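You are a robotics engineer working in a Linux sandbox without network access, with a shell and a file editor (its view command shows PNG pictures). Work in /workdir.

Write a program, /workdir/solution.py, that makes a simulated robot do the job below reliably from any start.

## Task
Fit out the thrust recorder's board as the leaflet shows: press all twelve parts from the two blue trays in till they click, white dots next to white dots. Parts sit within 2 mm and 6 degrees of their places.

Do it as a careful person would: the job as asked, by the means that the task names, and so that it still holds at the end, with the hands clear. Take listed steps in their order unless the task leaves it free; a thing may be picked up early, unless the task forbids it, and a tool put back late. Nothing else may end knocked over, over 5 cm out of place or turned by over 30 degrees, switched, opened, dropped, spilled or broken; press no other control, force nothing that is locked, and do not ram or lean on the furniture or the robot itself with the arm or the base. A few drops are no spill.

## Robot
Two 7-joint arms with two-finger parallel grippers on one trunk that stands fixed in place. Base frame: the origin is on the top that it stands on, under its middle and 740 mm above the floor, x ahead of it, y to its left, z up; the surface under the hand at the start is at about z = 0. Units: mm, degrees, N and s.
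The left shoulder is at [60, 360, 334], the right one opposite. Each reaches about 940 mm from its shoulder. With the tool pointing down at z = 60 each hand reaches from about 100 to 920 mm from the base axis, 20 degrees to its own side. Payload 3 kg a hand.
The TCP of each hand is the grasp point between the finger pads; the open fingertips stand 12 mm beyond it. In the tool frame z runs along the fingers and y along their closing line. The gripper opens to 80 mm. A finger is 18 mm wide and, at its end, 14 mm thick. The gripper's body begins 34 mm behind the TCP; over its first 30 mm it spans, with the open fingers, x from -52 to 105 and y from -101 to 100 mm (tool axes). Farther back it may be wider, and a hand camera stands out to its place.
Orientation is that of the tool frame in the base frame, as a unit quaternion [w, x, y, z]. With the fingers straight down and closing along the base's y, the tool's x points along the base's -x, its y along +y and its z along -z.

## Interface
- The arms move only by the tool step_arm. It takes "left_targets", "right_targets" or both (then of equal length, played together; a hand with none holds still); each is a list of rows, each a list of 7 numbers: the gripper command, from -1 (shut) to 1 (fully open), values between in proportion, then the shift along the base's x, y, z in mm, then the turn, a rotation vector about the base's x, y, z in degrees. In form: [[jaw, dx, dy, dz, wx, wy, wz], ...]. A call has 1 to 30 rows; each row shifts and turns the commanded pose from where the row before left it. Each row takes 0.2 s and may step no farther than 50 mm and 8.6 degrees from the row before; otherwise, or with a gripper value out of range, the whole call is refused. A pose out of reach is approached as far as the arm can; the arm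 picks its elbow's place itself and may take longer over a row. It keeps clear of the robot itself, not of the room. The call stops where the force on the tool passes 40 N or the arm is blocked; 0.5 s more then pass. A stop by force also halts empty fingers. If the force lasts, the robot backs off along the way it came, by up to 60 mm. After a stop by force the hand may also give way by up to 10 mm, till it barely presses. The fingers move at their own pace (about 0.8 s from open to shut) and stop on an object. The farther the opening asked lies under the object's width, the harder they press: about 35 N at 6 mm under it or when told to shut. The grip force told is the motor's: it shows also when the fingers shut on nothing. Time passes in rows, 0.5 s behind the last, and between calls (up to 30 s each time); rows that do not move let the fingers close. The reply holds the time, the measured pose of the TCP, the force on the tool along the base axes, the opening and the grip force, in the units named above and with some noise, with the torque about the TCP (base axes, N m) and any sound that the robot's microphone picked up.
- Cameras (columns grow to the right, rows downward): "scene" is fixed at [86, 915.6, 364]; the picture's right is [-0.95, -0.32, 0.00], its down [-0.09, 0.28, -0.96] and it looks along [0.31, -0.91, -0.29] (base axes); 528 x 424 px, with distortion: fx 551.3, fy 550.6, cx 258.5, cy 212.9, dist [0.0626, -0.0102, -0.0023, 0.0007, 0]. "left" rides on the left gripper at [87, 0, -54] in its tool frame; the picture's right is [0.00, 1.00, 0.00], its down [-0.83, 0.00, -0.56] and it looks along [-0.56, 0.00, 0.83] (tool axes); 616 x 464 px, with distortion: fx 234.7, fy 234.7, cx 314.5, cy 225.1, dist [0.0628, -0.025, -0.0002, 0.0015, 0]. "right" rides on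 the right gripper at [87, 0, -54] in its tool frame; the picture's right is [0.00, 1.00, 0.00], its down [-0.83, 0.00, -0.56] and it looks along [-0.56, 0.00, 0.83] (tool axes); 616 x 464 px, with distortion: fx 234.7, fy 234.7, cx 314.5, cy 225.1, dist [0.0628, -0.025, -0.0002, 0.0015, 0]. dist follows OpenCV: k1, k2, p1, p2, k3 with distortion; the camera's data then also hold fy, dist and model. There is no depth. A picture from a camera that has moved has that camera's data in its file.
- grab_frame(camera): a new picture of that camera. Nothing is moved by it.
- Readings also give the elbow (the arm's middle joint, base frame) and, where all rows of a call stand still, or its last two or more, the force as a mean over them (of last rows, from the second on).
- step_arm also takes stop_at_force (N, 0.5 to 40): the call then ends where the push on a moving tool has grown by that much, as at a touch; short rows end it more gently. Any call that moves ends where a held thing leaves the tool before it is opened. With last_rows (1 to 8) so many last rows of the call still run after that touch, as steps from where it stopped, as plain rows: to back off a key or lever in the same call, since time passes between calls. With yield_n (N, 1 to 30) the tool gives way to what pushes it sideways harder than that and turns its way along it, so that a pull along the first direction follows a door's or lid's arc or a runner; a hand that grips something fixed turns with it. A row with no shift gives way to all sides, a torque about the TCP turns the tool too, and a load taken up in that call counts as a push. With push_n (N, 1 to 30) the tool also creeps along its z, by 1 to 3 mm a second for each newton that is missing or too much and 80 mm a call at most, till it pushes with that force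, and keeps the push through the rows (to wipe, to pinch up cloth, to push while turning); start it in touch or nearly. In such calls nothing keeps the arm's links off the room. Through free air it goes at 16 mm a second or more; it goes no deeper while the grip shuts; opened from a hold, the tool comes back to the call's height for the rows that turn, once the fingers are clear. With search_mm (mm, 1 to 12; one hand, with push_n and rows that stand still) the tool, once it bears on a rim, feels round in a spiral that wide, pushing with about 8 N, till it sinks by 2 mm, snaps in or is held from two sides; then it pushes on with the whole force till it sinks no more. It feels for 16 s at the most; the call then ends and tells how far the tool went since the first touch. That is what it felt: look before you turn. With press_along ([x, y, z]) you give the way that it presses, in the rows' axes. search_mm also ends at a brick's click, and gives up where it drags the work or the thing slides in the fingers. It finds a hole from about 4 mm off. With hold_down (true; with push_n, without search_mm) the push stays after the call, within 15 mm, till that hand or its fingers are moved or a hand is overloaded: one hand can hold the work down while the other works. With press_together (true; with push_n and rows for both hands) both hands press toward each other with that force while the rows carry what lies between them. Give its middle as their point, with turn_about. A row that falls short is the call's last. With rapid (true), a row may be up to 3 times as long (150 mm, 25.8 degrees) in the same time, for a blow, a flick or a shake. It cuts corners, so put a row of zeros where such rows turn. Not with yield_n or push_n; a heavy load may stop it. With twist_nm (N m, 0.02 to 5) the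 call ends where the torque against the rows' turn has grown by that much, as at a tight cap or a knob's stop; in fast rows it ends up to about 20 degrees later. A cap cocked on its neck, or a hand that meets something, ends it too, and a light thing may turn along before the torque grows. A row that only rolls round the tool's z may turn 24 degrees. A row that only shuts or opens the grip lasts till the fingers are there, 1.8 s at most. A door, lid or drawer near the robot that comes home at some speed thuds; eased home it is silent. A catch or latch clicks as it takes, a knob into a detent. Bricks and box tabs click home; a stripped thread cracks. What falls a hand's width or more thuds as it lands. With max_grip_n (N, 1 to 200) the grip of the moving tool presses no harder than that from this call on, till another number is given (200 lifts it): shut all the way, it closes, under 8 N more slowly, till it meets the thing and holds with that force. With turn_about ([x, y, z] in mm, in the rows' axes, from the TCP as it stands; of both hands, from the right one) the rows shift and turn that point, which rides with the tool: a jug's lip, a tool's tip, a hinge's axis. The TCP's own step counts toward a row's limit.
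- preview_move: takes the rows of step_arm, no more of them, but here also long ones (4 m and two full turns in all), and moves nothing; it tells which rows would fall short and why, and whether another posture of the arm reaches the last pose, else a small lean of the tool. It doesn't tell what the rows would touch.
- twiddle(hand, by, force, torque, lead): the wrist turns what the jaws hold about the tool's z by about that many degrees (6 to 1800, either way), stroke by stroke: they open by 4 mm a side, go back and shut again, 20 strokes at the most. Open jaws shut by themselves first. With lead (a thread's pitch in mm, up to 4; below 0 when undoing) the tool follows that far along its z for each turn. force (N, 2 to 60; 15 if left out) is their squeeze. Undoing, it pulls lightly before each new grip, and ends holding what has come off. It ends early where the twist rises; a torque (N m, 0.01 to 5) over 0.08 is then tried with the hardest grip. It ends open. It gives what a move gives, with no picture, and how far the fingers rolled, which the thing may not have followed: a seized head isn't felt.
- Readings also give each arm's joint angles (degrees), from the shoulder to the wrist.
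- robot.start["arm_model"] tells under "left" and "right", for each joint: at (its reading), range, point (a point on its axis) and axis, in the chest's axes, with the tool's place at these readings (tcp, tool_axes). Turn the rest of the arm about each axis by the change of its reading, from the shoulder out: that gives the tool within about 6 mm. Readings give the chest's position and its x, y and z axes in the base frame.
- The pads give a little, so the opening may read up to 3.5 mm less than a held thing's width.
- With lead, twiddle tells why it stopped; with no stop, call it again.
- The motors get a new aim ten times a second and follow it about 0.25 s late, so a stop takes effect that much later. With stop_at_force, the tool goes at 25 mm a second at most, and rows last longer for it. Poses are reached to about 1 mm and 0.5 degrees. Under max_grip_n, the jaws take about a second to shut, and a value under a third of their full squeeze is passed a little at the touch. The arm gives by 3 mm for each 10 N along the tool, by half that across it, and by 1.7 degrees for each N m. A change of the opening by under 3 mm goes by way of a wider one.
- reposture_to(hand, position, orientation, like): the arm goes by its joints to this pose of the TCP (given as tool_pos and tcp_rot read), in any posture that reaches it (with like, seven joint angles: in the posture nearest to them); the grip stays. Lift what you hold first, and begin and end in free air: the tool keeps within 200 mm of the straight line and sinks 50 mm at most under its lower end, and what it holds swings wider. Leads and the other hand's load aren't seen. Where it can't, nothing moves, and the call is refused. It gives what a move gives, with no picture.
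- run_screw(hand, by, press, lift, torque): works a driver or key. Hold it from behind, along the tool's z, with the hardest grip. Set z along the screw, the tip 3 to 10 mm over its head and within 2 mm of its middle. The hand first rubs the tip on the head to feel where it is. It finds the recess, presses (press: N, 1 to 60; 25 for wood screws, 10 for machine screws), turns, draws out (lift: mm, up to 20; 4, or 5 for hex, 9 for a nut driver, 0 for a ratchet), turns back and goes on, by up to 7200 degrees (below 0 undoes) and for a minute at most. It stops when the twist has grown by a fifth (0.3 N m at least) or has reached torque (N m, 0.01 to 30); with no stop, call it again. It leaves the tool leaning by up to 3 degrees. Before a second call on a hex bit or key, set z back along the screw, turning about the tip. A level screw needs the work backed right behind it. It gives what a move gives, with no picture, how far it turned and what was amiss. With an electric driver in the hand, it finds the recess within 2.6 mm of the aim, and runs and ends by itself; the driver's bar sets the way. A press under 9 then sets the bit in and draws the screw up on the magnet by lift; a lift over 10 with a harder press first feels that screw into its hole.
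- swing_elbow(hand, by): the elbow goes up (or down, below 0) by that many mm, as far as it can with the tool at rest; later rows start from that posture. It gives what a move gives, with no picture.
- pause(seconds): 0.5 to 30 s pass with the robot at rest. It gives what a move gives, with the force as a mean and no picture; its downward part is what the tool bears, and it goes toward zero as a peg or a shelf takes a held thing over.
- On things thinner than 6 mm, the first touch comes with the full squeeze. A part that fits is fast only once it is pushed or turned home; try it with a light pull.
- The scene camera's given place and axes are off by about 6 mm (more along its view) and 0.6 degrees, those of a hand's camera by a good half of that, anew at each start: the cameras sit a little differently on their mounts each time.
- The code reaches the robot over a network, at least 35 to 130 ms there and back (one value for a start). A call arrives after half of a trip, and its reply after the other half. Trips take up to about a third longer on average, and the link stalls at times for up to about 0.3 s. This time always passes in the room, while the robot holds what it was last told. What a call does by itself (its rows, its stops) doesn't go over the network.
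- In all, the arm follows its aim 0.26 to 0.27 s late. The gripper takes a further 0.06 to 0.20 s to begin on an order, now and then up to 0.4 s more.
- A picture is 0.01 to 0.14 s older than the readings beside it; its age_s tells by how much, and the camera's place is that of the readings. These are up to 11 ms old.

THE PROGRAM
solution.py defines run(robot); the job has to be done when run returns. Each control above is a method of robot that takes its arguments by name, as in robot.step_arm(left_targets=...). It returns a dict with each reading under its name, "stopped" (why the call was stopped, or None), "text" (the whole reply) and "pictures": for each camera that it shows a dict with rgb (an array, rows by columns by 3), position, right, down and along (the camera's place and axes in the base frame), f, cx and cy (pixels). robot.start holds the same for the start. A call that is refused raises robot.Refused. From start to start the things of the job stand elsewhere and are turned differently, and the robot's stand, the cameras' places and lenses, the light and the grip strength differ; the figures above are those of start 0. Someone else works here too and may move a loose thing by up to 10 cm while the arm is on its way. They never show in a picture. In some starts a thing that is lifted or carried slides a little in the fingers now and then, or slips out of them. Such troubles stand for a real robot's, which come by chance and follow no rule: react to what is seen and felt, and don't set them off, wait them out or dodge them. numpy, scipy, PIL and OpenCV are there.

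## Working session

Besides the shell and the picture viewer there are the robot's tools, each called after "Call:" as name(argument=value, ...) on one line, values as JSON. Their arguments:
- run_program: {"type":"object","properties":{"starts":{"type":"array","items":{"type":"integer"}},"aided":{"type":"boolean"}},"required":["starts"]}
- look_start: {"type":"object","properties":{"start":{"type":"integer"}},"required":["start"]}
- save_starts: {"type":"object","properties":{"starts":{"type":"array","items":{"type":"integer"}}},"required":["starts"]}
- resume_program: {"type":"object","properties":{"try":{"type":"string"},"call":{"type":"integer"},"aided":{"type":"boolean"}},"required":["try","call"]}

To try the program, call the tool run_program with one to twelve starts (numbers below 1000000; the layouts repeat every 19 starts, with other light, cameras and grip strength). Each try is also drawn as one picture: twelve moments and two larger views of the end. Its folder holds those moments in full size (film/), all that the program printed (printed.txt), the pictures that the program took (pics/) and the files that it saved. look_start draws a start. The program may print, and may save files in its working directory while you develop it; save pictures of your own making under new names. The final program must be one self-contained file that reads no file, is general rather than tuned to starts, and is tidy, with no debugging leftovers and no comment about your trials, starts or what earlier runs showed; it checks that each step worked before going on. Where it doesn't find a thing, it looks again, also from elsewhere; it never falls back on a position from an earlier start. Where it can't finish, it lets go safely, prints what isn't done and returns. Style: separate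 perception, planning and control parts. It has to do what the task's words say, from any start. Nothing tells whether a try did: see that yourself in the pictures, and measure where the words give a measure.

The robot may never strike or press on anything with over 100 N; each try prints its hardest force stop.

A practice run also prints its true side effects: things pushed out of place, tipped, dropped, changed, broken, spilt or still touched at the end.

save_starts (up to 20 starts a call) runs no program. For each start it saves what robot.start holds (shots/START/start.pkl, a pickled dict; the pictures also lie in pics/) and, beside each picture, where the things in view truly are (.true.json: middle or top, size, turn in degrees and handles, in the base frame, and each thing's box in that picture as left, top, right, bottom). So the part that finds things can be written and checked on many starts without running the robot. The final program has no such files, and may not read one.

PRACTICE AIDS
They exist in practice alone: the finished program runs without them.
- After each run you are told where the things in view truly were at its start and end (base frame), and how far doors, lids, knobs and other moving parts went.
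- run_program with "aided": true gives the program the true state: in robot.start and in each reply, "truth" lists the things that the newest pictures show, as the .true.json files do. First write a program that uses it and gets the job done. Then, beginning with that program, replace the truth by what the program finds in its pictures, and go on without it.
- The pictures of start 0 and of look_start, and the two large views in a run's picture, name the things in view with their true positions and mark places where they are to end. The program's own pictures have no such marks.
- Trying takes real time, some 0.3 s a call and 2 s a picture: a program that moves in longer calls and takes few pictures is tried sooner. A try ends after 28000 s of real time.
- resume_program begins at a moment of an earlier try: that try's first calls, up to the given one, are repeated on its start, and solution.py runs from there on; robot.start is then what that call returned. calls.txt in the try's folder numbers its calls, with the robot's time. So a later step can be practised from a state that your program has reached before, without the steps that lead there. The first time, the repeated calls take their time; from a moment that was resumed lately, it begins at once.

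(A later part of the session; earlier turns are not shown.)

```bash
cd /workdir; cat src/a_head.py src/l_links.py src/m_room.py src/n_sight.py
```

```text
"""Fits out the thrust recorder's board: finds the twelve parts, turns them pins-down and presses them in.

The file has four parts: knowledge of the things, perception, planning and control. Units are mm, degrees and N.
"""
import collections
import copy
import functools
import itertools

import cv2
import numpy as np
from scipy.optimize import least_squares
from scipy.spatial.transform import Rotation

# ======================================================================================================================
# Geometry
# ======================================================================================================================

X, Y, Z = np.eye(3)


def first(pair):
    return pair[0]


def rot(vector):
    """Rotation matrix of a rotation vector in degrees."""
    return cv2.Rodrigues(np.radians(np.asarray(vector, float)))[0]


def rotvec(matrix):
    """Rotation vector, in degrees, of a rotation matrix."""
    return Rotation.from_matrix(matrix).as_rotvec(degrees=True)


def norm(vector):
    return float(np.linalg.norm(vector))


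def unit(vector):
    return np.asarray(vector, float) / max(norm(vector), 1e-9)


def angle_between(a, b):
    return float(np.degrees(np.arccos(np.clip(unit(a) @ unit(b), -1, 1))))


def heading(vector):
    """Direction of a vector as seen from above."""
    return float(np.degrees(np.arctan2(vector[1], vector[0])))


def wrap(angle):
    return (angle + 180) % 360 - 180


def skew(v):
    return np.array([[0, -v[2], v[1]], [v[2], 0, -v[0]], [-v[1], v[0], 0.]])


def least_turn(a, b):
    """The smallest rotation that takes direction a to direction b."""
    return rot(unit(np.cross(a, b)) * angle_between(a, b))


class Pose:
    """A rigid placement. `a @ b` chains two of them, `a(points)` maps points."""

    def __init__(self, p=(0, 0, 0), R=np.eye(3)):
        self.p, self.R = np.array(p, float), np.array(R, float)

    def __matmul__(self, other):
        return Pose(self(other.p), self.R @ other.R)

    def __call__(self, points):
        return np.asarray(points, float) @ self.R.T + self.p

    def inv(self):
        return Pose(-self.p @ self.R, self.R.T)

    def shifted(self, shift):
        return Pose(self.p + shift, self.R)

    def nudged(self, twist):
        """Shifted by twist[:3] and turned about its own origin by twist[3:], both in the outer axes."""
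        return Pose(self.p + twist[:3], rot(twist[3:]) @ self.R)

    def twist_to(self, other):
        return np.r_[other.p - self.p, rotvec(other.R @ self.R.T)]

    def at_height(self, z):
        return Pose([self.p[0], self.p[1], z], self.R)


# ======================================================================================================================
# Planning: the arm's joints and links
# ======================================================================================================================

class Linkage:
    """An arm's geometry. A posture is a row of seven joint angles; the methods work on many postures at once."""

    def __init__(self, model, chest):
        self.at, self.range = np.array(model['at'], float), np.array(model['range'], float)
        self.points, self.axes = chest(model['point']), np.array([chest.R @ unit(axis) for axis in model['axis']])
        self.tool = chest @ Pose(model['tcp'], np.transpose(model['tool_axes']))

    def frames(self, postures):
        """A point on each joint's axis, those axes, the tool's place and the tool's axes."""
        angles = np.radians(np.reshape(postures, (-1, 7)) - self.at)[..., None, None]
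        turn, shift = np.tile(np.eye(3), (len(angles), 1, 1)), np.zeros((len(angles), 3))
        points, axes = [], []
        for angle, point, axis in zip(angles.swapaxes(0, 1), self.points, self.axes):
            points.append(turn @ point + shift)
            axes.append(turn @ axis)
            turn = turn @ (np.eye(3) + np.sin(angle) * skew(axis) + (1 - np.cos(angle)) * skew(axis) @ skew(axis))
            shift = points[-1] - turn @ point
        return np.stack(points, 1), np.stack(axes, 1), turn @ self.tool.p + shift, turn @ self.tool.R

    def tools(self, postures):
        return [Pose(place, turn) for place, turn in zip(*self.frames(postures)[2:])]

    def solve(self, postures, pose, rounds):
        """Brings postures to a pose of the tool by the least motion, as the robot does; and tells which got there."""
        postures = np.array(postures, float).reshape(-1, 7)
        for _ in range(rounds):
            points, axes, place, turn = self.frames(postures)
            slopes = np.concatenate([np.cross(axes, place[:, None] - points) / 400, axes], axis=2)
            miss = np.c_[(pose.p - place) / 400, Rotation.from_matrix(pose.R @ turn.swapaxes(1, 2)).as_rotvec()]
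            step = np.degrees(slopes @ np.linalg.solve(slopes.swapaxes(1, 2) @ slopes + 1e-4 * np.eye(6), miss[..., None]))
            postures += step[..., 0] / np.maximum(1, abs(step).max(1) / 25)
        return postures, np.linalg.norm(miss, axis=1) < .01

    def postures_for(self, pose):
        """Postures of all sorts, with the elbow swung out or not, in which the tool is at a pose."""
        ahead = heading(pose.p - 200 * pose.R[:, 2] - self.points[1])
        seeds = np.array([[ahead - swing, lean, swing, 130, roll, 40, 0] for swing in range(-80, 81, 20)
                          for lean in (-30, 35) for roll in (-80, 0, 80)], float)
        turns = self.frames(seeds)[3].swapaxes(1, 2) @ pose.R
        seeds[:, 6] = np.degrees(np.arctan2(turns[:, 1, 0] - turns[:, 0, 1], turns[:, 0, 0] + turns[:, 1, 1]))
        postures, are_there = self.solve(seeds, pose, 12)
        middle = self.range.mean(1)
        postures = middle + wrap(postures - middle)
        return postures[are_there & (self.play(postures) > 0)]

    def play(self, postures):
        """How far each posture is from the nearest end of a joint's range."""
        return np.minimum(postures - self.range[:, 0], self.range[:, 1] - postures).min(-1)


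# ======================================================================================================================
# Planning: what stands where
# ======================================================================================================================

class Boxes:
    """A set of boxes, each with its middle, its axes (as columns) and its half sizes."""

    def __init__(self, middles=(), axes=(), halves=()):
        self.middles, self.halves = np.reshape(middles, (-1, 3)), np.reshape(halves, (-1, 3))
        self.axes = np.reshape(axes, (-1, 3, 3))
        self.extents = np.einsum('nij,nj->ni', abs(self.axes), self.halves)

    @classmethod
    def between(cls, low, high, margin=0.):
        low, high = np.reshape(low, (-1, 3)), np.reshape(high, (-1, 3))
        return cls((low + high) / 2, [np.eye(3)] * len(low), (high - low) / 2 + margin)

    @classmethod
    def round(cls, shape, margin=0.):
        return cls.between(shape.low, shape.high, margin)

    @classmethod
    def column(cls, place, radius, z0, z1):
        return cls([[*place[:2], (z0 + z1) / 2]] * 3, [rot(Z * turn) for turn in (0, 60, 120)],
                   [[radius, .58 * radius, (z1 - z0) / 2]] * 3)

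    @classmethod
    def rod(cls, start, end):
        return cls((start + end) / 2, least_turn(Z, end - start), [2, 2, norm(end - start) / 2])

    def at(self, pose):
        return Boxes(pose(self.middles), pose.R @ self.axes, self.halves)

    def __add__(self, other):
        return Boxes(*(np.concatenate(pair) for pair in zip((self.middles, self.axes, self.halves),
                                                            (other.middles, other.axes, other.halves))))

    def bottom(self):
        return float((self.middles - self.extents)[:, 2].min())

    def gap(self, other, enough=10.):
        """A lower bound of the distance between the two sets, up to `enough`; below zero where they overlap."""
        apart = abs(self.middles[:, None] - other.middles) - self.extents[:, None] - other.extents
        i, j = np.nonzero(apart.max(2) < enough)
        if not len(i):
            return enough
        one, two = self.axes[i].transpose(0, 2, 1), other.axes[j].transpose(0, 2, 1)
        lines = np.concatenate([one, two, np.cross(one[:, :, None], two[:, None]).reshape(-1, 9, 3)], axis=1)
        lengths = np.linalg.norm(lines, axis=2)
        gaps = (abs(lines @ (self.middles[i] - other.middles[j])[..., None])
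                - abs(lines @ self.axes[i]) @ self.halves[i][..., None]
                - abs(lines @ other.axes[j]) @ other.halves[j][..., None])[..., 0]
        return min(enough, float(np.where(lengths > .05, gaps / np.maximum(lengths, .05), -np.inf).max(1).min()))


SHOULDERS = {'left': np.array([60., 360, 334]), 'right': np.array([60., -360, 334])}
ROBOT_BOXES = (Boxes.column(SHOULDERS['left'], 58, 0, 400) + Boxes.column(SHOULDERS['right'], 58, 0, 400)
               + Boxes.between([-100, -50, 0], [50, 50, 900]))
HAND_BOXES = Boxes.round(Shape(HAND_SOLIDS), 2.) + Boxes.round(Shape(WRIST_SOLIDS), 5.)
CLUTTER_HEIGHT = 80.


@functools.lru_cache(maxsize=None)
def hand_boxes(opening):
    return Boxes.round(Shape(finger_solids(opening))) + HAND_BOXES


def boxes_over(mask, chart, height, band=10):
    """Boxes of one height that cover a mask on a chart."""
    lows, highs = [], []
    for column in range(0, mask.shape[1], band):
        steps = np.flatnonzero(np.diff(np.r_[0, mask[:, column:column + band].any(1), 0]))
        for start, end in steps.reshape(-1, 2):
            used = column + np.flatnonzero(mask[start:end, column:column + band].any(0))
            lows.append(chart.places([used[0], start]))
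            highs.append(chart.places([used[-1], end], height))
    return Boxes.between(lows, highs, 5.)


def standing_bounds(shape):
    """The bounds of what stands up from the deck in a socket's shape."""
    tall = shape.high[:, 2] > DECK_Z
    return shape.low[tall].min(0), shape.high[tall].max(0)


class Part:
    """A loose part: at first only a place and the kinds that it may be, after a close look its kind and pose."""

    def __init__(self, kinds, place, is_likely=True):
        self.kinds, self.place, self.is_likely = kinds, place, is_likely
        self.pose, self.views = None, []

    @property
    def kind(self):
        return self.kinds[0]

    def identify(self, kind, pose, views):
        self.kinds, self.place, self.is_likely = (kind,), pose(kind.shape.middle), True
        self.pose, self.views = pose, views

    def forget(self, shift=0.):
        self.place, self.pose, self.views = self.place + shift * FLAT[:3], None, []

    def is_piece_of(self, other):
        """Whether this is only a spot on another part that has been looked at closely."""
        if other is self or other.pose is None or (self.pose and self.kind.radius >= other.kind.radius):
            return False
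        return Boxes.column(self.place, 1, self.place[2] - 3, self.place[2] + 3).gap(other.boxes()) < 0

    def boxes(self):
        if self.pose is None:
            return Boxes.column(self.place, max(kind.radius for kind in self.kinds) + 2, 0, 26)
        return Boxes.between(*self.kind.shape.bounds, .3).at(self.pose)


class Scene:
    """All that is known about the table."""

    def __init__(self):
        self.board, self.leaflet, self.seated = None, None, []
        self.trays, self.parts = [], []
        self.bulky, self.small = ROBOT_BOXES, Boxes()

    def note_leaflet(self, overview, margin):
        self.leaflet = overview.find_leaflet()
        self.bulky = (ROBOT_BOXES + Boxes.round(LEAFLET, margin).at(self.leaflet @ LEAFLET_LEAN)
                      + Boxes.between([LEAFLET_DEPTH + 15, -2000, 0], [600, 2000, 2000]).at(self.leaflet))

    def note_all(self, overview):
        """Takes in all that a new survey shows."""
        self.note_leaflet(overview, 4.)
        self.trays = overview.find_trays()
        self.small = Boxes()
        for tray in self.trays:
            stands, pose = overview.find_stands(tray)
            self.small += Boxes.between(TRAY.low[1:], TRAY.high[1:], .3).at(tray) + Boxes.round(stands, .3).at(pose)
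        leaflet = grow(overview.covered_by(LEAFLET, self.leaflet @ LEAFLET_LEAN, 10), 2)
        board = grow(overview.footprint(BOARD_BASE, self.board), 2)
        trays = [grow(overview.footprint(TRAY, tray), 5) for tray in self.trays]
        bulk, clutter = overview.find_clutter(np.any([leaflet, grow(board, 5)] + trays, axis=0))
        right, left = overview.find_table()
        self.bulky += (boxes_over(clutter, overview.chart, CLUTTER_HEIGHT)
                       + Boxes.between([[-500, left, 0], [-500, right - 500, 0]], [[900, left + 500, 2000], [900, right, 2000]]))
        weight = np.select([leaflet | bulk, grow(clutter, 5), board], [0, .2, .5], 1)
        self.parts = []
        found = sorted(overview.find_parts(weight, self.known(), self.seated), key=first, reverse=True)
        self.parts = [Part(kinds, place, is_likely) for strength, kinds, place, is_likely in found
                      if strength > (.08 if is_likely else .2)]

    def note_part(self, part, finding, views):
        """Takes in a close look at a part. If it seems to lie about on the floor, it most likely does."""
        kind, pose = finding.kind, finding.pose
        height = lowest(kind, pose) - self.floor_at(pose(kind.shape.middle))
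        part.identify(kind, pose.shifted(-.7 * height * Z * (height < 2.5)), views)
        self.parts = [one for one in self.parts if not any(one.is_piece_of(other) for other in self.parts)]

    def known(self, without=None):
        """The shapes and poses of the board and of the parts that have been looked at closely."""
        return ([(shape, self.board) for shape in [BOARD_BASE, DECK] + board_shapes(self.seated)]
                + [(part.kind.shape, part.pose) for part in self.parts if part.pose and part is not without])

    def obstacles(self, without=None):
        """All that a hand must keep clear of, but for one part or socket. The table and the trays' floors are left out."""
        boxes = self.bulky + self.small
        if self.board:
            bounds = np.array([BOARD_BASE.bounds] + [standing_bounds(shape) for socket, shape
                                                     in zip(SOCKETS, board_shapes(self.seated)) if socket is not without])
            boxes += Boxes.between(bounds[:, 0], bounds[:, 1]).at(self.board)
        return sum((part.boxes() for part in self.parts if part.is_likely and part is not without), boxes)

    def floor_at(self, place):
        """The height of what a part at this place would stand on."""
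        def is_over(shape, pose):
            return bool((abs(pose.inv()(place)[:2]) < shape.bounds[1, :2]).all())

        on_tray = any(is_over(TRAY, tray) for tray in self.trays)
        return self.board.p[2] + (DECK_Z if is_over(BOARD_BASE, self.board) else TRAY_FLOOR_Z if on_tray else 0)


# ======================================================================================================================
# Planning: ways for the hands
# ======================================================================================================================

DOWN = np.diag([-1., 1, -1])
WRIST_MIDDLE, WRIST_RANGE = {'left': -45., 'right': 45.}, 160.
NEAREST_REACH, FARTHEST_REACH = 252., 790.


def side_of(hand):
    return np.sign(SHOULDERS[hand][1])


def other_hand(hand):
    return 'left' if hand == 'right' else 'right'


def hand_turn(yaw, tilt=0., roll=0.):
    """The tool's axes: fingers down, tilted with the camera's side down, rolled with one finger down, and turned."""
    return rot(Z * yaw) @ rot(X * roll) @ rot(-Y * tilt) @ DOWN


def yaw_of(pose):
    return heading(pose.R[:, 1]) - 90


def bearing(hand, point):
    return heading(point - SHOULDERS[hand])


def wrist_turn(hand, pose):
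    """How far the wrist is turned from the middle of its range."""
    return wrap(yaw_of(pose) - bearing(hand, pose.p) - WRIST_MIDDLE[hand])


def radius_of(hand, pose):
    """How far the wrist stands out from the shoulder, as seen from above."""
    return norm((pose.p - 200 * pose.R[:, 2] - SHOULDERS[hand])[:2])


def strain(hand, pose):
    """How awkward a pose is for an arm: nothing in the middle of its reach, infinite beyond it."""
    radius, turn = radius_of(hand, pose), abs(wrist_turn(hand, pose))
    if not NEAREST_REACH < radius < FARTHEST_REACH or turn > WRIST_RANGE:
        return np.inf
    return (turn / 130) ** 4 + max(0, 310 - radius) / 30 + max(0, radius - 560) / 100


def easiest_strain(hand, place):
    return min(3., strain(hand, Pose(place, hand_turn(bearing(hand, place) + WRIST_MIDDLE[hand]))))


def sweep(hand, start, end, pace=20., turn=4.):
    """Poses from one to another, on a way that keeps off the shoulder and doesn't wind the wrist up."""
    shoulder = SHOULDERS[hand]
    turns = [wrist_turn(hand, pose) + WRIST_MIDDLE[hand] for pose in (start, end)]
    leans = [rotvec(rot(-Z * yaw_of(pose)) @ pose.R @ DOWN) for pose in (start, end)]
    least = min(norm((pose.p - shoulder)[:2]) for pose in (start, end))
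    swing = abs(turns[1] - turns[0] + wrap(bearing(hand, end.p) - bearing(hand, start.p))) + norm(leans[1] - leans[0])
    count = int(np.ceil(max(norm(end.p - start.p) / pace, swing / turn, 1)))
    poses = []
    for share in np.arange(1, count) / count:
        out = start.p + share * (end.p - start.p) - shoulder
        out[:2] *= max(1, min(least, 320) / norm(out[:2]))
        yaw = heading(out) + turns[0] + share * (turns[1] - turns[0])
        poses.append(Pose(shoulder + out, rot(Z * yaw) @ rot(leans[0] + share * (leans[1] - leans[0])) @ DOWN))
    return poses + [end]


def through(hand, marks, **steps):
    legs = [(start, end) for start, end in zip(marks, marks[1:]) if norm(start.twist_to(end)) > .01]
    return [pose for start, end in legs for pose in sweep(hand, start, end, **steps)] or marks[-1:]


def raised(hand, pose, height, keep_off=True):
    """A pose lifted to a height, and on the way up moved out so that the wrist keeps well off both shoulders."""
    if pose.p[2] >= height:
        return pose
    for name, shoulder in SHOULDERS.items():
        out = (pose.p - 200 * pose.R[:, 2] - shoulder) * FLAT[:3]
        pose = pose.shifted(unit(out) * max(0, (330 if name == hand else 240) - norm(out)) * keep_off)
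    return pose.at_height(height)


def marks_between(hand, start, end, height, keep_off=True):
    """Up, over and down."""
    return [start, raised(hand, start, height, keep_off), raised(hand, end, height, keep_off), end]


def routes(hand, start, end, body, obstacles):
    """Ways between two poses on which the body keeps clear: straight, up and over, or by the middle of the reach."""
    def clearance(pose):
        boxes = body.at(pose)
        return min(boxes.gap(obstacles), boxes.bottom() - 20)

    needed = min(8., clearance(start) - .5, clearance(end) - .5)
    rises = [(0, False)] * (norm(end.p - start.p) < 120) + [(100, True), (160, True), (100, False), (240, True), (340, True)]
    choices = [marks_between(hand, start, end, *rise) for rise in rises]
    ahead = np.mean([bearing(hand, pose.p) for pose in (start, end)])
    for height in (170, 330):
        place = SHOULDERS[hand] * FLAT[:3] + rot(Z * ahead) @ [350, 0, height]
        marks = marks_between(hand, start, end, 100)
        choices.append(marks[:2] + [Pose(place, hand_turn(ahead + WRIST_MIDDLE[hand]))] + marks[2:])
    for marks in {tuple(np.round([mark.p for mark in marks]).flat): marks for marks in choices}.values():
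        way = through(hand, marks)
        if all(clearance(pose) > needed for pose in way):
            yield way[::-2][::-1]


# ======================================================================================================================
# Planning: where to look from
# ======================================================================================================================

EYE_PLACE, EYE_SLANT = np.array([87., 0, -54]), 34.
HANDOVER_STATIONS = (  # where a hand stops on its way to a part that is held out to it, in its own axes; with choices
    ((0, 0, -110),), ((-45, 0, -70), (0, 0, -110)), ((0, 0, -22),))


def vantage(target, yaw, tilt, slant, distance, aside=0.):
    """The tool's pose from which its camera sees a target from that distance, and that far from straight above."""
    turn = hand_turn(yaw, tilt)
    return Pose(target - distance * hand_turn(yaw, slant) @ rot(X * aside)[:, 2] - turn @ EYE_PLACE, turn)


def overhead_poses(y, x=390.):
    """Poses for a look straight down from high above, the best first."""
    return [vantage(np.array([x - back, y, 0]), 0, -EYE_SLANT, 0, 340) for back in (0, 40, 80)]


def survey_places(middle, count):
    """The places (y, x) to survey the table from: a row across it and two near the robot; not the same each time."""
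    shift = (0, 35, -35)[count % 3]
    row = [(middle + offset + shift, 390 - abs(shift)) for offset in (-410, -240, -70, 70, 240, 410)]
    return row + [(y + shift / 2, 240.) for y in (-150, 150)]


def parking_poses(hand):
    """Where a hand waits, high up at its own side; the best first."""
    return [Pose([x, 380 * side_of(hand), z], DOWN) for x, z in ((350, 660), (400, 570), (430, 470))]


def calibration_poses(hand, board):
    """For each of several quite different views of the board, the poses that would do, the best first."""
    ahead = bearing(hand, board.p) / 3
    wishes = ((0, -32, 0, 50), (0, 8, 0, -50), (-75, -15, 0, 0), (-35, -30, -40, -40), (35, 0, -20, 40), (75, -15, 0, 0))
    return [[vantage(board.p + [x, y, DECK_Z], ahead + yaw * share, tilt, tilt + EYE_SLANT - 4, distance)
             for distance, share in ((155, 1), (185, 1), (185, .6), (230, .6))] for yaw, tilt, x, y in wishes]


def new_angle_on(place, finding, views):
    """A measure of misfit for the direction of a look: first from above, then unlike the others and at the part's top."""
    top = finding.pose.R[:, 2] if finding else Z

    def misfit(direction):
        if not views:
            return angle_between(direction, Z)
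        nearest = min(angle_between(direction, view.camera.p - place) for view in views)
        return 1.5 * max(0, 38 - nearest) + (abs(top[2]) < .7) * max(0, angle_between(direction, top) - 55)

    return misfit


def close_poses(scene, tools, target, misfit, liked):
    """Hands and poses for a close look at a place, the best first.

    `tools` has each hand's present pose, `misfit` tells by how many degrees a direction to look from is off the wish.
    """
    choices = []
    for yaw, tilt, dip, aside, distance in itertools.product(range(-180, 180, 30), (12, 0, -20, -35, -50), (4, -12, -30),
                                                             (0, 25, -25), (130, 170, 220)):
        pose = vantage(target, yaw, tilt, tilt + EYE_SLANT + dip, distance, aside)
        direction = pose(EYE_PLACE) - target
        if angle_between(direction, Z) < 52:
            cost = misfit(direction) / 7 + (distance - 130) / 25 + (abs(dip) + abs(aside)) / 30 + abs(tilt + 10) / 40
            for hand, tool in tools.items():
                swing = abs(wrist_turn(hand, pose) - wrist_turn(hand, tool))
                choices.append((cost + strain(hand, pose) + swing / 120 + 3 * (hand != liked), hand, pose))
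    obstacles, seen = scene.obstacles(), collections.Counter()
    for cost, hand, pose in sorted(choices, key=first):
        body, eye, turn = hand_boxes(FULL_OPENING).at(pose), pose(EYE_PLACE), (hand, *pose.R.round(2).flat)
        if (np.isfinite(cost) and seen[turn] < 2 and body.bottom() > 30 and body.gap(obstacles) > 6
                and Boxes.rod(eye, target + 20 * unit(eye - target)).gap(scene.bulky) > 0):
            seen[turn] += 1
            yield hand, pose
```

Call:
run_program(starts=[0,1,2,3,5], aided=true)

```text
start 0: the program ran to its end; ended at 119 s after 38 calls; force stops 0; side effects: log leaflet is still touched; picture: runs/018_start0/film.png
truly, at the start (base frame, mm): recorder carrier board middle [356.0, 4.0, 18.0], turned -94.0 degrees; blue processor module middle [183.0, 145.0, 6.0], turned 132.0 degrees; green amplifier module middle [452.0, 246.0, 9.0], turned -74.0 degrees; green amplifier module middle [242.0, -242.0, 5.0], turned -92.0 degrees; red current module middle [481.0, -83.0, 6.0], turned 45.0 degrees; purple clock module middle [255.0, 399.0, 6.0], turned 114.0 degrees; teal display module middle [479.0, 103.0, 6.0], turned -38.0 degrees; orange relay middle [471.0, -32.0, 10.0], turned -156.0 degrees; black buzzer middle [492.0, 25.0, 8.0], turned 59.0 degrees; yellow fuse middle [346.0, -340.0, 6.0], turned -39.0 degrees; green terminal plug middle [405.0, -263.0, 10.0], turned -103.0 degrees; green terminal plug middle [382.0, 196.0, 10.0], turned 71.0 degrees; silver menu knob middle [205.0, 29.0, 8.0], turned 47.0 degrees; thrust recorder leaflet middle [615.0, -10.0, 133.0], turned -90.0 degrees; blue parts tray middle [365.0, -265.0, 7.0], turned -90.0 degrees; yellow duster middle [341.0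, -594.0, 17.0]
truly, at the end (base frame, mm): recorder carrier board middle [356.0, 4.0, 18.0], turned -94.0 degrees; blue processor module middle [183.0, 145.0, 6.0], turned 132.0 degrees; green amplifier module middle [452.0, 246.0, 9.0], turned -74.0 degrees; green amplifier module middle [242.0, -242.0, 5.0], turned -92.0 degrees; red current module middle [481.0, -83.0, 6.0], turned 45.0 degrees; purple clock module middle [255.0, 399.0, 6.0], turned 114.0 degrees; teal display module middle [479.0, 103.0, 6.0], turned -38.0 degrees; orange relay middle [471.0, -32.0, 10.0], turned -156.0 degrees; black buzzer middle [492.0, 25.0, 8.0], turned 59.0 degrees; yellow fuse middle [346.0, -340.0, 6.0], turned -39.0 degrees; green terminal plug middle [405.0, -263.0, 10.0], turned -103.0 degrees; green terminal plug middle [382.0, 196.0, 10.0], turned 71.0 degrees; silver menu knob middle [205.0, 29.0, 8.0], turned 47.0 degrees; thrust recorder leaflet middle [626.0, -10.0, 133.0], turned -90.0 degrees; blue module tray middle [365.0, 245.0, 7.0], turned -90.0 degrees; blue parts tray middle [365.0, -265.0, 7.0], turned -90.0 degrees

start 1: the program ran to its end; ended at 73 s after 56 calls; force stops 0; side effects: none; picture: runs/018_start1/film.png
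truly, at the start (base frame, mm): recorder carrier board middle [338.0, -80.0, 18.0], turned -3.0 degrees; blue processor module middle [278.0, 114.0, 10.0], turned -102.0 degrees; green amplifier module middle [323.0, 277.0, 9.0], turned -118.0 degrees; green amplifier module middle [450.0, -302.0, 9.0], turned 127.0 degrees; red current module middle [352.0, -407.0, 10.0], turned 108.0 degrees; purple clock module middle [312.0, 346.0, 6.0], turned -42.0 degrees; teal display module middle [200.0, 267.0, 6.0], turned 147.0 degrees; orange relay middle [238.0, -359.0, 10.0], turned 2.0 degrees; black buzzer middle [462.0, 286.0, 11.0], turned -166.0 degrees; yellow fuse middle [478.0, -59.0, 9.0], turned -121.0 degrees; green terminal plug middle [271.0, 45.0, 6.0], turned -155.0 degrees; green terminal plug middle [316.0, 190.0, 10.0], turned 34.0 degrees; silver menu knob middle [275.0, -305.0, 12.0], turned -3.0 degrees; thrust recorder leaflet middle [611.0, -32.0, 133.0], turned -91.0 degrees; blue parts tray middle [365.0, -315.0, 7.0], turned -90.0 degrees; yellow duster middle [341.0, -644.0, 17.0]
truly, at the end (base frame, mm): recorder carrier board middle [338.0, -80.0, 18.0], turned -3.0 degrees; blue processor module middle [278.0, 114.0, 10.0], turned -102.0 degrees; green amplifier module middle [323.0, 277.0, 9.0], turned -118.0 degrees; green amplifier module middle [450.0, -302.0, 9.0], turned 127.0 degrees; red current module middle [352.0, -407.0, 10.0], turned 108.0 degrees; purple clock module middle [312.0, 346.0, 6.0], turned -42.0 degrees; teal display module middle [200.0, 267.0, 6.0], turned 147.0 degrees; orange relay middle [238.0, -359.0, 10.0], turned 2.0 degrees; black buzzer middle [462.0, 286.0, 11.0], turned -166.0 degrees; yellow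 fuse middle [478.0, -59.0, 9.0], turned -121.0 degrees; green terminal plug middle [271.0, 45.0, 6.0], turned -155.0 degrees; green terminal plug middle [316.0, 190.0, 10.0], turned 34.0 degrees; silver menu knob middle [275.0, -305.0, 12.0], turned -3.0 degrees

start 2: the program ran to its end; ended at 64 s after 44 calls; force stops 0; side effects: none; picture: runs/018_start2/film.png
truly, at the start (base frame, mm): recorder carrier board middle [354.0, 6.0, 18.0], turned -91.0 degrees; blue processor module middle [161.0, 285.0, 6.0], turned 35.0 degrees; green amplifier module middle [416.0, 196.0, 9.0], turned 74.0 degrees; green amplifier module middle [308.0, -190.0, 9.0], turned 138.0 degrees; red current module middle [240.0, -232.0, 6.0], turned 94.0 degrees; purple clock module middle [305.0, 403.0, 6.0], turned 153.0 degrees; teal display module middle [528.0, 277.0, 6.0], turned -166.0 degrees; orange relay middle [418.0, -348.0, 14.0], turned -87.0 degrees; black buzzer middle [456.0, 8.0, 8.0], turned -149.0 degrees; yellow fuse middle [365.0, -180.0, 6.0], turned 140.0 degrees; green terminal plug middle [219.0, -121.0, 6.0], turned -125.0 degrees; green terminal plug middle [226.0, -54.0, 6.0], turned -45.0 degrees; silver menu knob middle [475.0, -127.0, 8.0], turned -106.0 degrees; thrust recorder leaflet middle [615.0, -10.0, 133.0], turned -90.0 degrees; blue parts tray middle [361.0, -268.0, 7.0], turned -90.0 degrees; blue module tray middle [365.0, 245.0, 7.0], turned -90.0 degrees
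truly, at the end (base frame, mm): recorder carrier board middle [354.0, 6.0, 18.0], turned -91.0 degrees; blue processor module middle [161.0, 285.0, 6.0], turned 35.0 degrees; green amplifier module middle [416.0, 196.0, 9.0], turned 74.0 degrees; green amplifier module middle [308.0, -190.0, 9.0], turned 138.0 degrees; red current module middle [240.0, -232.0, 6.0], turned 94.0 degrees; purple clock module middle [305.0, 403.0, 6.0], turned 153.0 degrees; teal display module middle [528.0, 277.0, 6.0], turned -166.0 degrees; orange relay middle [418.0, -348.0, 14.0], turned -87.0 degrees; black buzzer middle [456.0, 8.0, 8.0], turned -149.0 degrees; yellow fuse middle [365.0, -180.0, 6.0], turned 140.0 degrees; green terminal plug middle [219.0, -121.0, 6.0], turned -125.0 degrees; green terminal plug middle [226.0, -54.0, 6.0], turned -45.0 degrees; silver menu knob middle [475.0, -127.0, 8.0], turned -106.0 degrees

start 3: the program ran to its end; ended at 30 s after 24 calls; force stops 0; side effects: none; picture: runs/018_start3/film.png
truly, at the start (base frame, mm): recorder carrier board middle [338.0, -72.0, 18.0], turned -84.0 degrees; blue processor module middle [395.0, 181.0, 10.0], turned 170.0 degrees; green amplifier module middle [234.0, 228.0, 9.0], turned -22.0 degrees; green amplifier module middle [198.0, -191.0, 5.0], turned 54.0 degrees; red current module middle [265.0, -320.0, 10.0], turned 71.0 degrees; purple clock module middle [177.0, -41.0, 6.0], turned -10.0 degrees; teal display module middle [196.0, 45.0, 6.0], turned -4.0 degrees; orange relay middle [202.0, -82.0, 10.0], turned -176.0 degrees; black buzzer middle [412.0, 235.0, 12.0], turned 136.0 degrees; yellow fuse middle [268.0, -440.0, 9.0], turned -127.0 degrees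; green terminal plug middle [171.0, -12.0, 6.0], turned 7.0 degrees; green terminal plug middle [308.0, 211.0, 10.0], turned 18.0 degrees; silver menu knob middle [266.0, -394.0, 12.0], turned -158.0 degrees; thrust recorder leaflet middle [560.0, -58.0, 133.0], turned -89.0 degrees; blue module tray middle [315.0, 195.0, 7.0], turned -90.0 degrees; yellow duster middle [291.0, -644.0, 17.0]
truly, at the end (base frame, mm): recorder carrier board middle [338.0, -72.0, 18.0], turned -84.0 degrees; blue processor module middle [395.0, 181.0, 10.0], turned 170.0 degrees; green amplifier module middle [234.0, 228.0, 9.0], turned -22.0 degrees; green amplifier module middle [198.0, -191.0, 5.0], turned 54.0 degrees; red current module middle [265.0, -320.0, 10.0], turned 71.0 degrees; purple clock module middle [177.0, -41.0, 6.0], turned -10.0 degrees; teal display module middle [196.0, 45.0, 6.0], turned -4.0 degrees; orange relay middle [202.0, -82.0, 10.0], turned -176.0 degrees; black buzzer middle [412.0, 235.0, 12.0], turned 136.0 degrees; yellow fuse middle [268.0, -440.0, 9.0], turned -127.0 degrees; green terminal plug middle [171.0, -12.0, 6.0], turned 7.0 degrees; green terminal plug middle [308.0, 211.0, 10.0], turned 18.0 degrees; silver menu knob middle [266.0, -394.0, 12.0], turned -158.0 degrees

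start 5: the program ran to its end; ended at 45 s after 32 calls; force stops 0; side effects: none; picture: runs/018_start5/film.png
truly, at the start (base frame, mm): recorder carrier board middle [378.0, -159.0, 18.0], turned -69.0 degrees; blue processor module middle [120.0, 144.0, 6.0], turned -59.0 degrees; green amplifier module middle [319.0, 100.0, 9.0], turned -105.0 degrees; green amplifier module middle [175.0, -250.0, 5.0], turned -15.0 degrees; red current module middle [178.0, -341.0, 6.0], turned -148.0 degrees; purple clock module middle [322.0, 5.0, 10.0], turned -124.0 degrees; teal display module middle [161.0, 18.0, 6.0], turned -15.0 degrees; orange relay middle [212.0, -195.0, 10.0], turned 6.0 degrees; black buzzer middle [426.0, 60.0, 12.0], turned -66.0 degrees; yellow fuse middle [397.0, -405.0, 6.0], turned 136.0 degrees; green terminal plug middle [207.0, -82.0, 6.0], turned 66.0 degrees; green terminal plug middle [416.0, 25.0, 10.0], turned -48.0 degrees; silver menu knob middle [418.0, -354.0, 12.0], turned -91.0 degrees; thrust recorder leaflet middle [602.0, -140.0, 133.0], turned -89.0 degrees; blue module tray middle [365.0, 95.0, 7.0], turned -90.0 degrees; blue parts tray middle [360.0, -432.0, 7.0], turned -89.0 degrees
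truly, at the end (base frame, mm): recorder carrier board middle [378.0, -159.0, 18.0], turned -69.0 degrees; blue processor module middle [120.0, 144.0, 6.0], turned -59.0 degrees; green amplifier module middle [319.0, 100.0, 9.0], turned -105.0 degrees; green amplifier module middle [175.0, -250.0, 5.0], turned -15.0 degrees; red current module middle [178.0, -341.0, 6.0], turned -148.0 degrees; purple clock module middle [322.0, 5.0, 10.0], turned -124.0 degrees; teal display module middle [161.0, 18.0, 6.0], turned -15.0 degrees; orange relay middle [212.0, -195.0, 10.0], turned 6.0 degrees; black buzzer middle [426.0, 60.0, 12.0], turned -66.0 degrees; yellow fuse middle [397.0, -405.0, 6.0], turned 136.0 degrees; green terminal plug middle [207.0, -82.0, 6.0], turned 66.0 degrees; green terminal plug middle [416.0, 25.0, 10.0], turned -48.0 degrees; silver menu knob middle [418.0, -354.0, 12.0], turned -91.0 degrees; teal junior t-shirt middle [366.0, 400.0, 38.0]
```

```bash
cd /workdir; cat src/o_holds.py src/p_plans.py
```

```text
# ======================================================================================================================
# Planning: how to hold a part
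# ======================================================================================================================

PLAYS = (4., 3., 2.)  # how much room each finger may be given as it comes down beside a part


class Hold:
    """A way to hold a part from one side: the tool's pose in its frame, the width held, the openings before and after."""

    def __init__(self, side, tool, width, play, cost):
        self.side, self.tool, self.width, self.cost = side, tool, width, cost
        self.opening, self.letting_go = int(round(width + 2 * play)), int(round(width + 4))


def extent(kind, direction):
    """Half the size of a part's body along a direction of its own frame."""
    half = np.ptp(kind.body, axis=0) / 2
    if kind.is_round:
        return half[0] * norm(direction[:2]) + half[2] * abs(direction[2])
    return half @ abs(direction)


def upper_side(kind, pose):
    """The side of a part that faces up, as a direction in its own frame."""
    up = pose.R[2]
    if kind.is_round and abs(up[2]) < .7:
        return unit(up * [1, 1, 0])
    axis = abs(up * [1, 1, 1 + .6 * kind.is_flat]).argmax()
    return np.eye(3)[axis] * np.sign(up[axis])


def closing_lines(kind, side):
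    """The directions in which the fingers can close when they come from that side."""
    if abs(side[2]) > .7:
        return [rot(Z * turn)[:, 1] for turn in range(0, 360, 15 if kind.is_round else 90)]
    return [np.cross(side, Z), np.cross(Z, side), Z, -Z]


def hold_at(kind, side, line, bite, slide=0., tilt=0., play=4., cost=0.):
    """Fingers that come from a side, close along a line and reach `bite` past the body's near face."""
    across = np.cross(side, line)
    turn = np.array([across, line, -side]).T @ rot(-Y * tilt)
    lowest_corner = FINGER_REACH * abs(turn[:, 2] @ side) + FINGER_WIDTH / 2 * abs(turn[:, 0] @ side)
    place = (kind.body.mean(0) + side * (extent(kind, side) - bite + lowest_corner)
             + across * (slide - 9 * turn[:, 2] @ across))
    width = 2 * extent(kind, line)
    if abs(line[2]) > .7:
        place, width = place - Z * (kind.body[:, 2].mean() - kind.height / 2), kind.height
    return Hold(side, Pose(place, turn), width, play, cost)


def bites(kind, side):
    """How far the fingers may reach down a part, the firmest first."""
    if kind.is_flat and abs(side[2]) > .7:
        return [3.4] if side[2] > 0 else [4.3, 2.6]
    full = 2 * extent(kind, side) - (1.5 if abs(side[2]) > .7 else .9)
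    shallow = (9.5,) if kind.is_round and abs(side[2]) < .7 else (6.5, 3.8)
    return [min(full, 12.)] + [bite for bite in shallow if bite < full - 1]


def holds(kind, side, tilts, farthest):
    """The holds on a part from one side with these tilts, off its middle by so much at most; the best first."""
    found = []
    for line in closing_lines(kind, side):
        room = extent(kind, np.cross(side, line))
        steps = [step for step in (3, 6, 9, 13) if step <= min(farthest, room + 2 * (not kind.is_round))]
        slides = [0] + steps + [-step for step in steps]
        for (rank, bite), slide, tilt, play in itertools.product(enumerate(bites(kind, side)), slides, tilts, PLAYS):
            cost = (rank + abs(slide) / 4 + abs(tilt) / 12 + (4 - play) / 1.5 + 4 * (abs(line[2]) > .7)
                    + (extent(kind, line) > room + 1) * (2 if room < 4 else .5))
            deeper = kind.is_flat * (side[2] > .7) * min(abs(tilt) / 12, 3)
            found.append(hold_at(kind, side, line, bite + deeper, slide, tilt, play, cost))
    return sorted(found, key=lambda hold: hold.cost)


def handover_holds(kind, side):
    """Pairs of holds for turning a part pins-down: one hand has it from the given side, the other takes it from above."""
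    pairs, half = [], extent(kind, Z)
    for line, flip, play in itertools.product(closing_lines(kind, side), (1, -1), PLAYS):
        if abs(line[2]) > .7:
            continue
        cost = (4 - play) / 1.5
        if kind.is_flat:
            givers = [hold_at(kind, side, line, bite, play=play) for bite in bites(kind, side)] * int(side[2] < -.7)
            taker = hold_at(kind, Z, flip * np.cross(Z, line), bites(kind, Z)[0])
        else:
            taker = hold_at(kind, Z, flip * line, half - .5)
            if side[2] < -.7:
                givers = [hold_at(kind, side, line, half - 1, play=play)]
            else:
                camera_up = np.cross(side, line)[2]
                givers = [hold_at(kind, side, line, bites(kind, side)[0], -camera_up * (FINGER_WIDTH / 2 + 1), play=play)]
                cost += 2 * (camera_up > 0) + (taker.tool.R[:, 0] @ side > 0)
        for rank, giver in enumerate(givers):
            if HAND_BOXES.at(giver.tool).gap(HAND_BOXES.at(taker.tool)) > 2:
                giver.cost = cost + rank
                pairs.append((giver, taker))
    return sorted(pairs, key=lambda pair: pair[0].cost)


def meeting_poses(giver_hand, giver, taker):
    """Poses of a part in mid-air at which the two hands, leaning toward each other, could both hold it."""
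    one, two = -giver.tool.R[:, 2], -taker.tool.R[:, 2]
    toward = unit(one - two)
    if norm(one + two) > .5:
        ups, heights = [unit(one + two)], (140, 220)
    else:
        cameras = giver.tool.R[:, 0] + taker.tool.R[:, 0]
        ups, heights = [unit(cameras if norm(cameras) > .5 else giver.tool.R[:, 0]) * sign for sign in (1, -1)], (200, 300)
    for spin, z, x, up in itertools.product((0, 25, -25, 50, -50), heights, (400, 350, 300), ups):
        outward = rot(Z * spin) @ Y * side_of(giver_hand)
        turn = np.array([outward, Z, np.cross(outward, Z)]).T @ np.array([toward, up, np.cross(toward, up)])
        yield Pose([x, 0, z], turn)


# ======================================================================================================================
# Planning: what to do with a part. Each function gives its choices, the best first; the arm's reach is asked later.
# ======================================================================================================================

def approach(tool):
    """The poses by which a hand leaves a part that it has gripped: straight up, then back along its fingers."""
    lifted = tool.shifted(16 * Z)
    return [lifted, lifted.shifted(26 * unit(Z - tool.R[:, 2]))]


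def room_for(tool, opening, obstacles, floor=0.):
    """How much room the open hand has at a pose and on its way there; below zero if it would touch something."""
    body = hand_boxes(opening)
    if body.at(tool).bottom() < floor + .3:
        return -1.
    room = body.at(tool).gap(obstacles)
    return room if room < 0 else min([room] + [body.at(pose).gap(obstacles) for pose in approach(tool)])


def tightness(room):
    return np.inf if room < .4 else max(0., 3 - room) * .7


def pick_choices(scene, part, options):
    """Those of the holds that a hand can take on a part where it lies: (cost, hand, hold)."""
    obstacles, floor = scene.obstacles(part), lowest(part.kind, part.pose)
    choices, counts = [], collections.Counter()
    for hold in options:
        tool, turn = part.pose @ hold.tool, tuple(hold.tool.R.round(2).flat)
        strains = {hand: strain(hand, tool) for hand in SHOULDERS}
        if counts[turn] < 6 and min(strains.values()) < np.inf and tool.R[2, 2] < -.5:
            cost = hold.cost + tightness(room_for(tool, hold.opening, obstacles, floor))
            counts[turn] += cost < np.inf
            choices += [(cost + strains[hand], hand, hold) for hand in SHOULDERS if cost + strains[hand] < np.inf]
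    return sorted(choices, key=first)


def one_of_each_turn(choices):
    """The best choice for each hand and each way of turning it."""
    best = {}
    for choice in sorted(choices, key=first):
        best.setdefault((choice[1], *choice[2].tool.R.round(2).flat), choice)
    return [choice[1:] for choice in best.values()]


def seat_choices(scene, socket, hand, grip, opening, coming_from=None):
    """The poses of the part, in the board's frame, at which a hand with that grip can seat it: (cost, pose)."""
    obstacles = scene.obstacles(socket)
    choices = []
    for spin in socket.kind.spins():
        seat = socket.seat @ Pose(R=spin)
        tool = scene.board @ seat @ grip.inv()
        cost = strain(hand, tool)
        if cost < np.inf:
            swing = abs(wrist_turn(hand, tool) - wrist_turn(hand, coming_from or tool))
            choices.append((cost + swing / 150 + tightness(room_for(tool, opening, obstacles) + .5), seat))
    return sorted((choice for choice in choices if choice[0] < np.inf), key=first)


def direct_plans(scene, part, socket, liked):
    """Ways for one hand to take an upright part and seat it: (hand, hold, the tool's pose at the socket)."""
    plans = []
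    for cost, hand, hold in pick_choices(scene, part, holds(part.kind, Z, (0, 12, -12), 3))[:60]:
        for more, seat in seat_choices(scene, socket, hand, hold.tool.inv(), hold.letting_go)[:1]:
            plans.append((cost + more + .7 * (hand != liked), hand, hold, scene.board @ seat @ hold.tool))
    return one_of_each_turn(plans)[:12]


def handover_plans(scene, part, socket):
    """Ways to turn a part pins-down between the hands: (first hand, its hold, the other's hold, where they meet, seats)."""
    pairs = dict(handover_holds(part.kind, upper_side(part.kind, part.pose)))
    obstacles, plans = scene.obstacles(part), []
    for cost, hand, giver in pick_choices(scene, part, list(pairs)):
        taker, other = pairs[giver], other_hand(hand)
        seats = seat_choices(scene, socket, other, taker.tool.inv(), taker.letting_go)[:1]
        if not seats and not (part.kind.is_flat or part.kind.is_round or part.kind is RELAY):
            continue
        meetings = (meeting for meeting in meeting_poses(hand, giver, taker) if all(
            abs(wrist_turn(name, meeting @ hold.tool)) < WRIST_RANGE
            and (hand_boxes(hold.opening) + HAND_BOXES.at(Pose([-20, 0, -80]))).at(meeting @ hold.tool).gap(obstacles) > 8
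            for name, hold in ((hand, giver), (other, taker))))
        ends = [scene.board @ seat @ taker.tool for _, seat in seats]
        for rank, meeting in enumerate(itertools.islice(meetings, 0, 24, 3)):
            plans.append((cost + (seats[0][0] if seats else 4) + rank, hand, giver, taker, meeting, ends))
    return [plan[1:] for plan in sorted(plans, key=first)[:40]]


def move_plans(scene, part):
    """Any way at all to take a part, so as to put it down where there is more room: (hand, hold)."""
    options = holds(part.kind, upper_side(part.kind, part.pose), (0, 12, -12, 22, -22, 33, -33, 45, -45, 56, -56), 13)
    return one_of_each_turn(pick_choices(scene, part, options))[:30]


def resting_tools(scene, hand, tool, kind, grip, hold):
    """Poses of the tool at which a held part lies level at a roomy place, with the side up that the hand came from."""
    rest = least_turn(hold.side, Z) if hold.side[2] > -.7 else rot(X * 180)
    obstacles, spots = scene.obstacles(), []
    for x, y in itertools.product(range(190, 470, 20), range(-330, 340, 20)):
        spot = np.array([x, y + scene.board.p[1] / 2, 0.])
        if (Boxes.column(spot, kind.radius + 24, 0, 50) + Boxes.column(spot, 115, 55, 130)).gap(obstacles, 1.) > 0:
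            spots.append((sum(easiest_strain(name, spot) for name in SHOULDERS) + norm((spot - tool.p)[:2]) / 300, spot))
    for _, spot in sorted(spots, key=first)[:40:4]:
        choices = []
        for turn in range(0, 360, 45):
            lying = Pose(R=rot(Z * (heading(scene.board.R[:, 0]) + turn)) @ rest)
            lying = lying.shifted(spot - lying(kind.shape.middle) * FLAT[:3] + Z * (scene.floor_at(spot) - lowest(kind, lying)))
            goal = lying @ grip.inv()
            if room_for(goal, hold.letting_go + 6, obstacles, -5) > 3:
                choices.append((strain(hand, goal) + abs(wrist_turn(hand, goal)) / 100 + abs(wrap(turn)) / 200, goal))
        yield from (goal for cost, goal in sorted(choices, key=first)[:2] if cost < np.inf)


def drag_plans(scene, part):
    """Ways to draw a part out of a corner under the shut fingertips: (hand, the tool's pose on the part, the shift)."""
    obstacles, own = scene.obstacles(part), part.boxes()
    top = part.pose(part.kind.shape.corners)[:, 2].max()
    middle = np.r_[part.pose(part.kind.body.mean(0))[:2], top]
    nearest = min(SHOULDERS.values(), key=lambda shoulder: norm(shoulder - middle))
    shifts = []
    for turn in range(0, 360, 15):
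        shift = rot(Z * turn) @ X * 28
        rooms = [own.at(Pose(share * shift)).gap(obstacles, 20.) for share in (0, .3, .6, 1)]
        if min(rooms[1:]) > min(rooms[0], 1.) - .5:
            outward = unit((middle - nearest) * FLAT[:3]) @ shift * (norm((middle - nearest)[:2]) < 270)
            shifts.append((rooms[-1] + outward, shift))
    plans = []
    for rank, (_, shift) in enumerate(sorted(shifts, key=first, reverse=True)[:3]):
        for yaw, tilt, roll, ahead in itertools.product(range(0, 360, 30), (0, -25, -45, 25, 45), (0, 25, -25), (0, 6)):
            turn = hand_turn(yaw, tilt, roll)
            tips = rectangle(FINGER_REACH * Z, FINGER_WIDTH / 2 * X, FINGER_THICKNESS * Y) @ turn.T
            tool = Pose(middle + ahead * unit(shift) - tips[tips[:, 2] < tips[:, 2].min() + 1].mean(0), turn)
            strains = {hand: strain(hand, tool) for hand in SHOULDERS}
            if min(strains.values()) < np.inf and min(room_for(pose, 0, obstacles) for pose in (tool, tool.shifted(shift))) > .2:
                plans += [(strains[hand] + rank / 2 + abs(tilt) / 15 + abs(roll) / 8 + ahead / 4, hand, tool, shift)
                          for hand in SHOULDERS if strains[hand] < np.inf]
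    return [plan[1:] for plan in sorted(plans, key=first)[:120:2]]


def pushing_tools(scene, socket, hand, top):
    """Poses at which the shut fingertips rest on the middle of a socket's place, at that height above the table."""
    obstacles, choices = scene.obstacles(socket), []
    for turn in range(0, 360, 90):
        tool = scene.board @ Pose([*socket.seat.p[:2], top + FINGER_REACH], hand_turn(turn))
        choices.append((strain(hand, tool) + tightness(room_for(tool, 0, obstacles)) + turn % 180 / 30, tool))
    return [tool for cost, tool in sorted(choices, key=first) if cost < np.inf]
```

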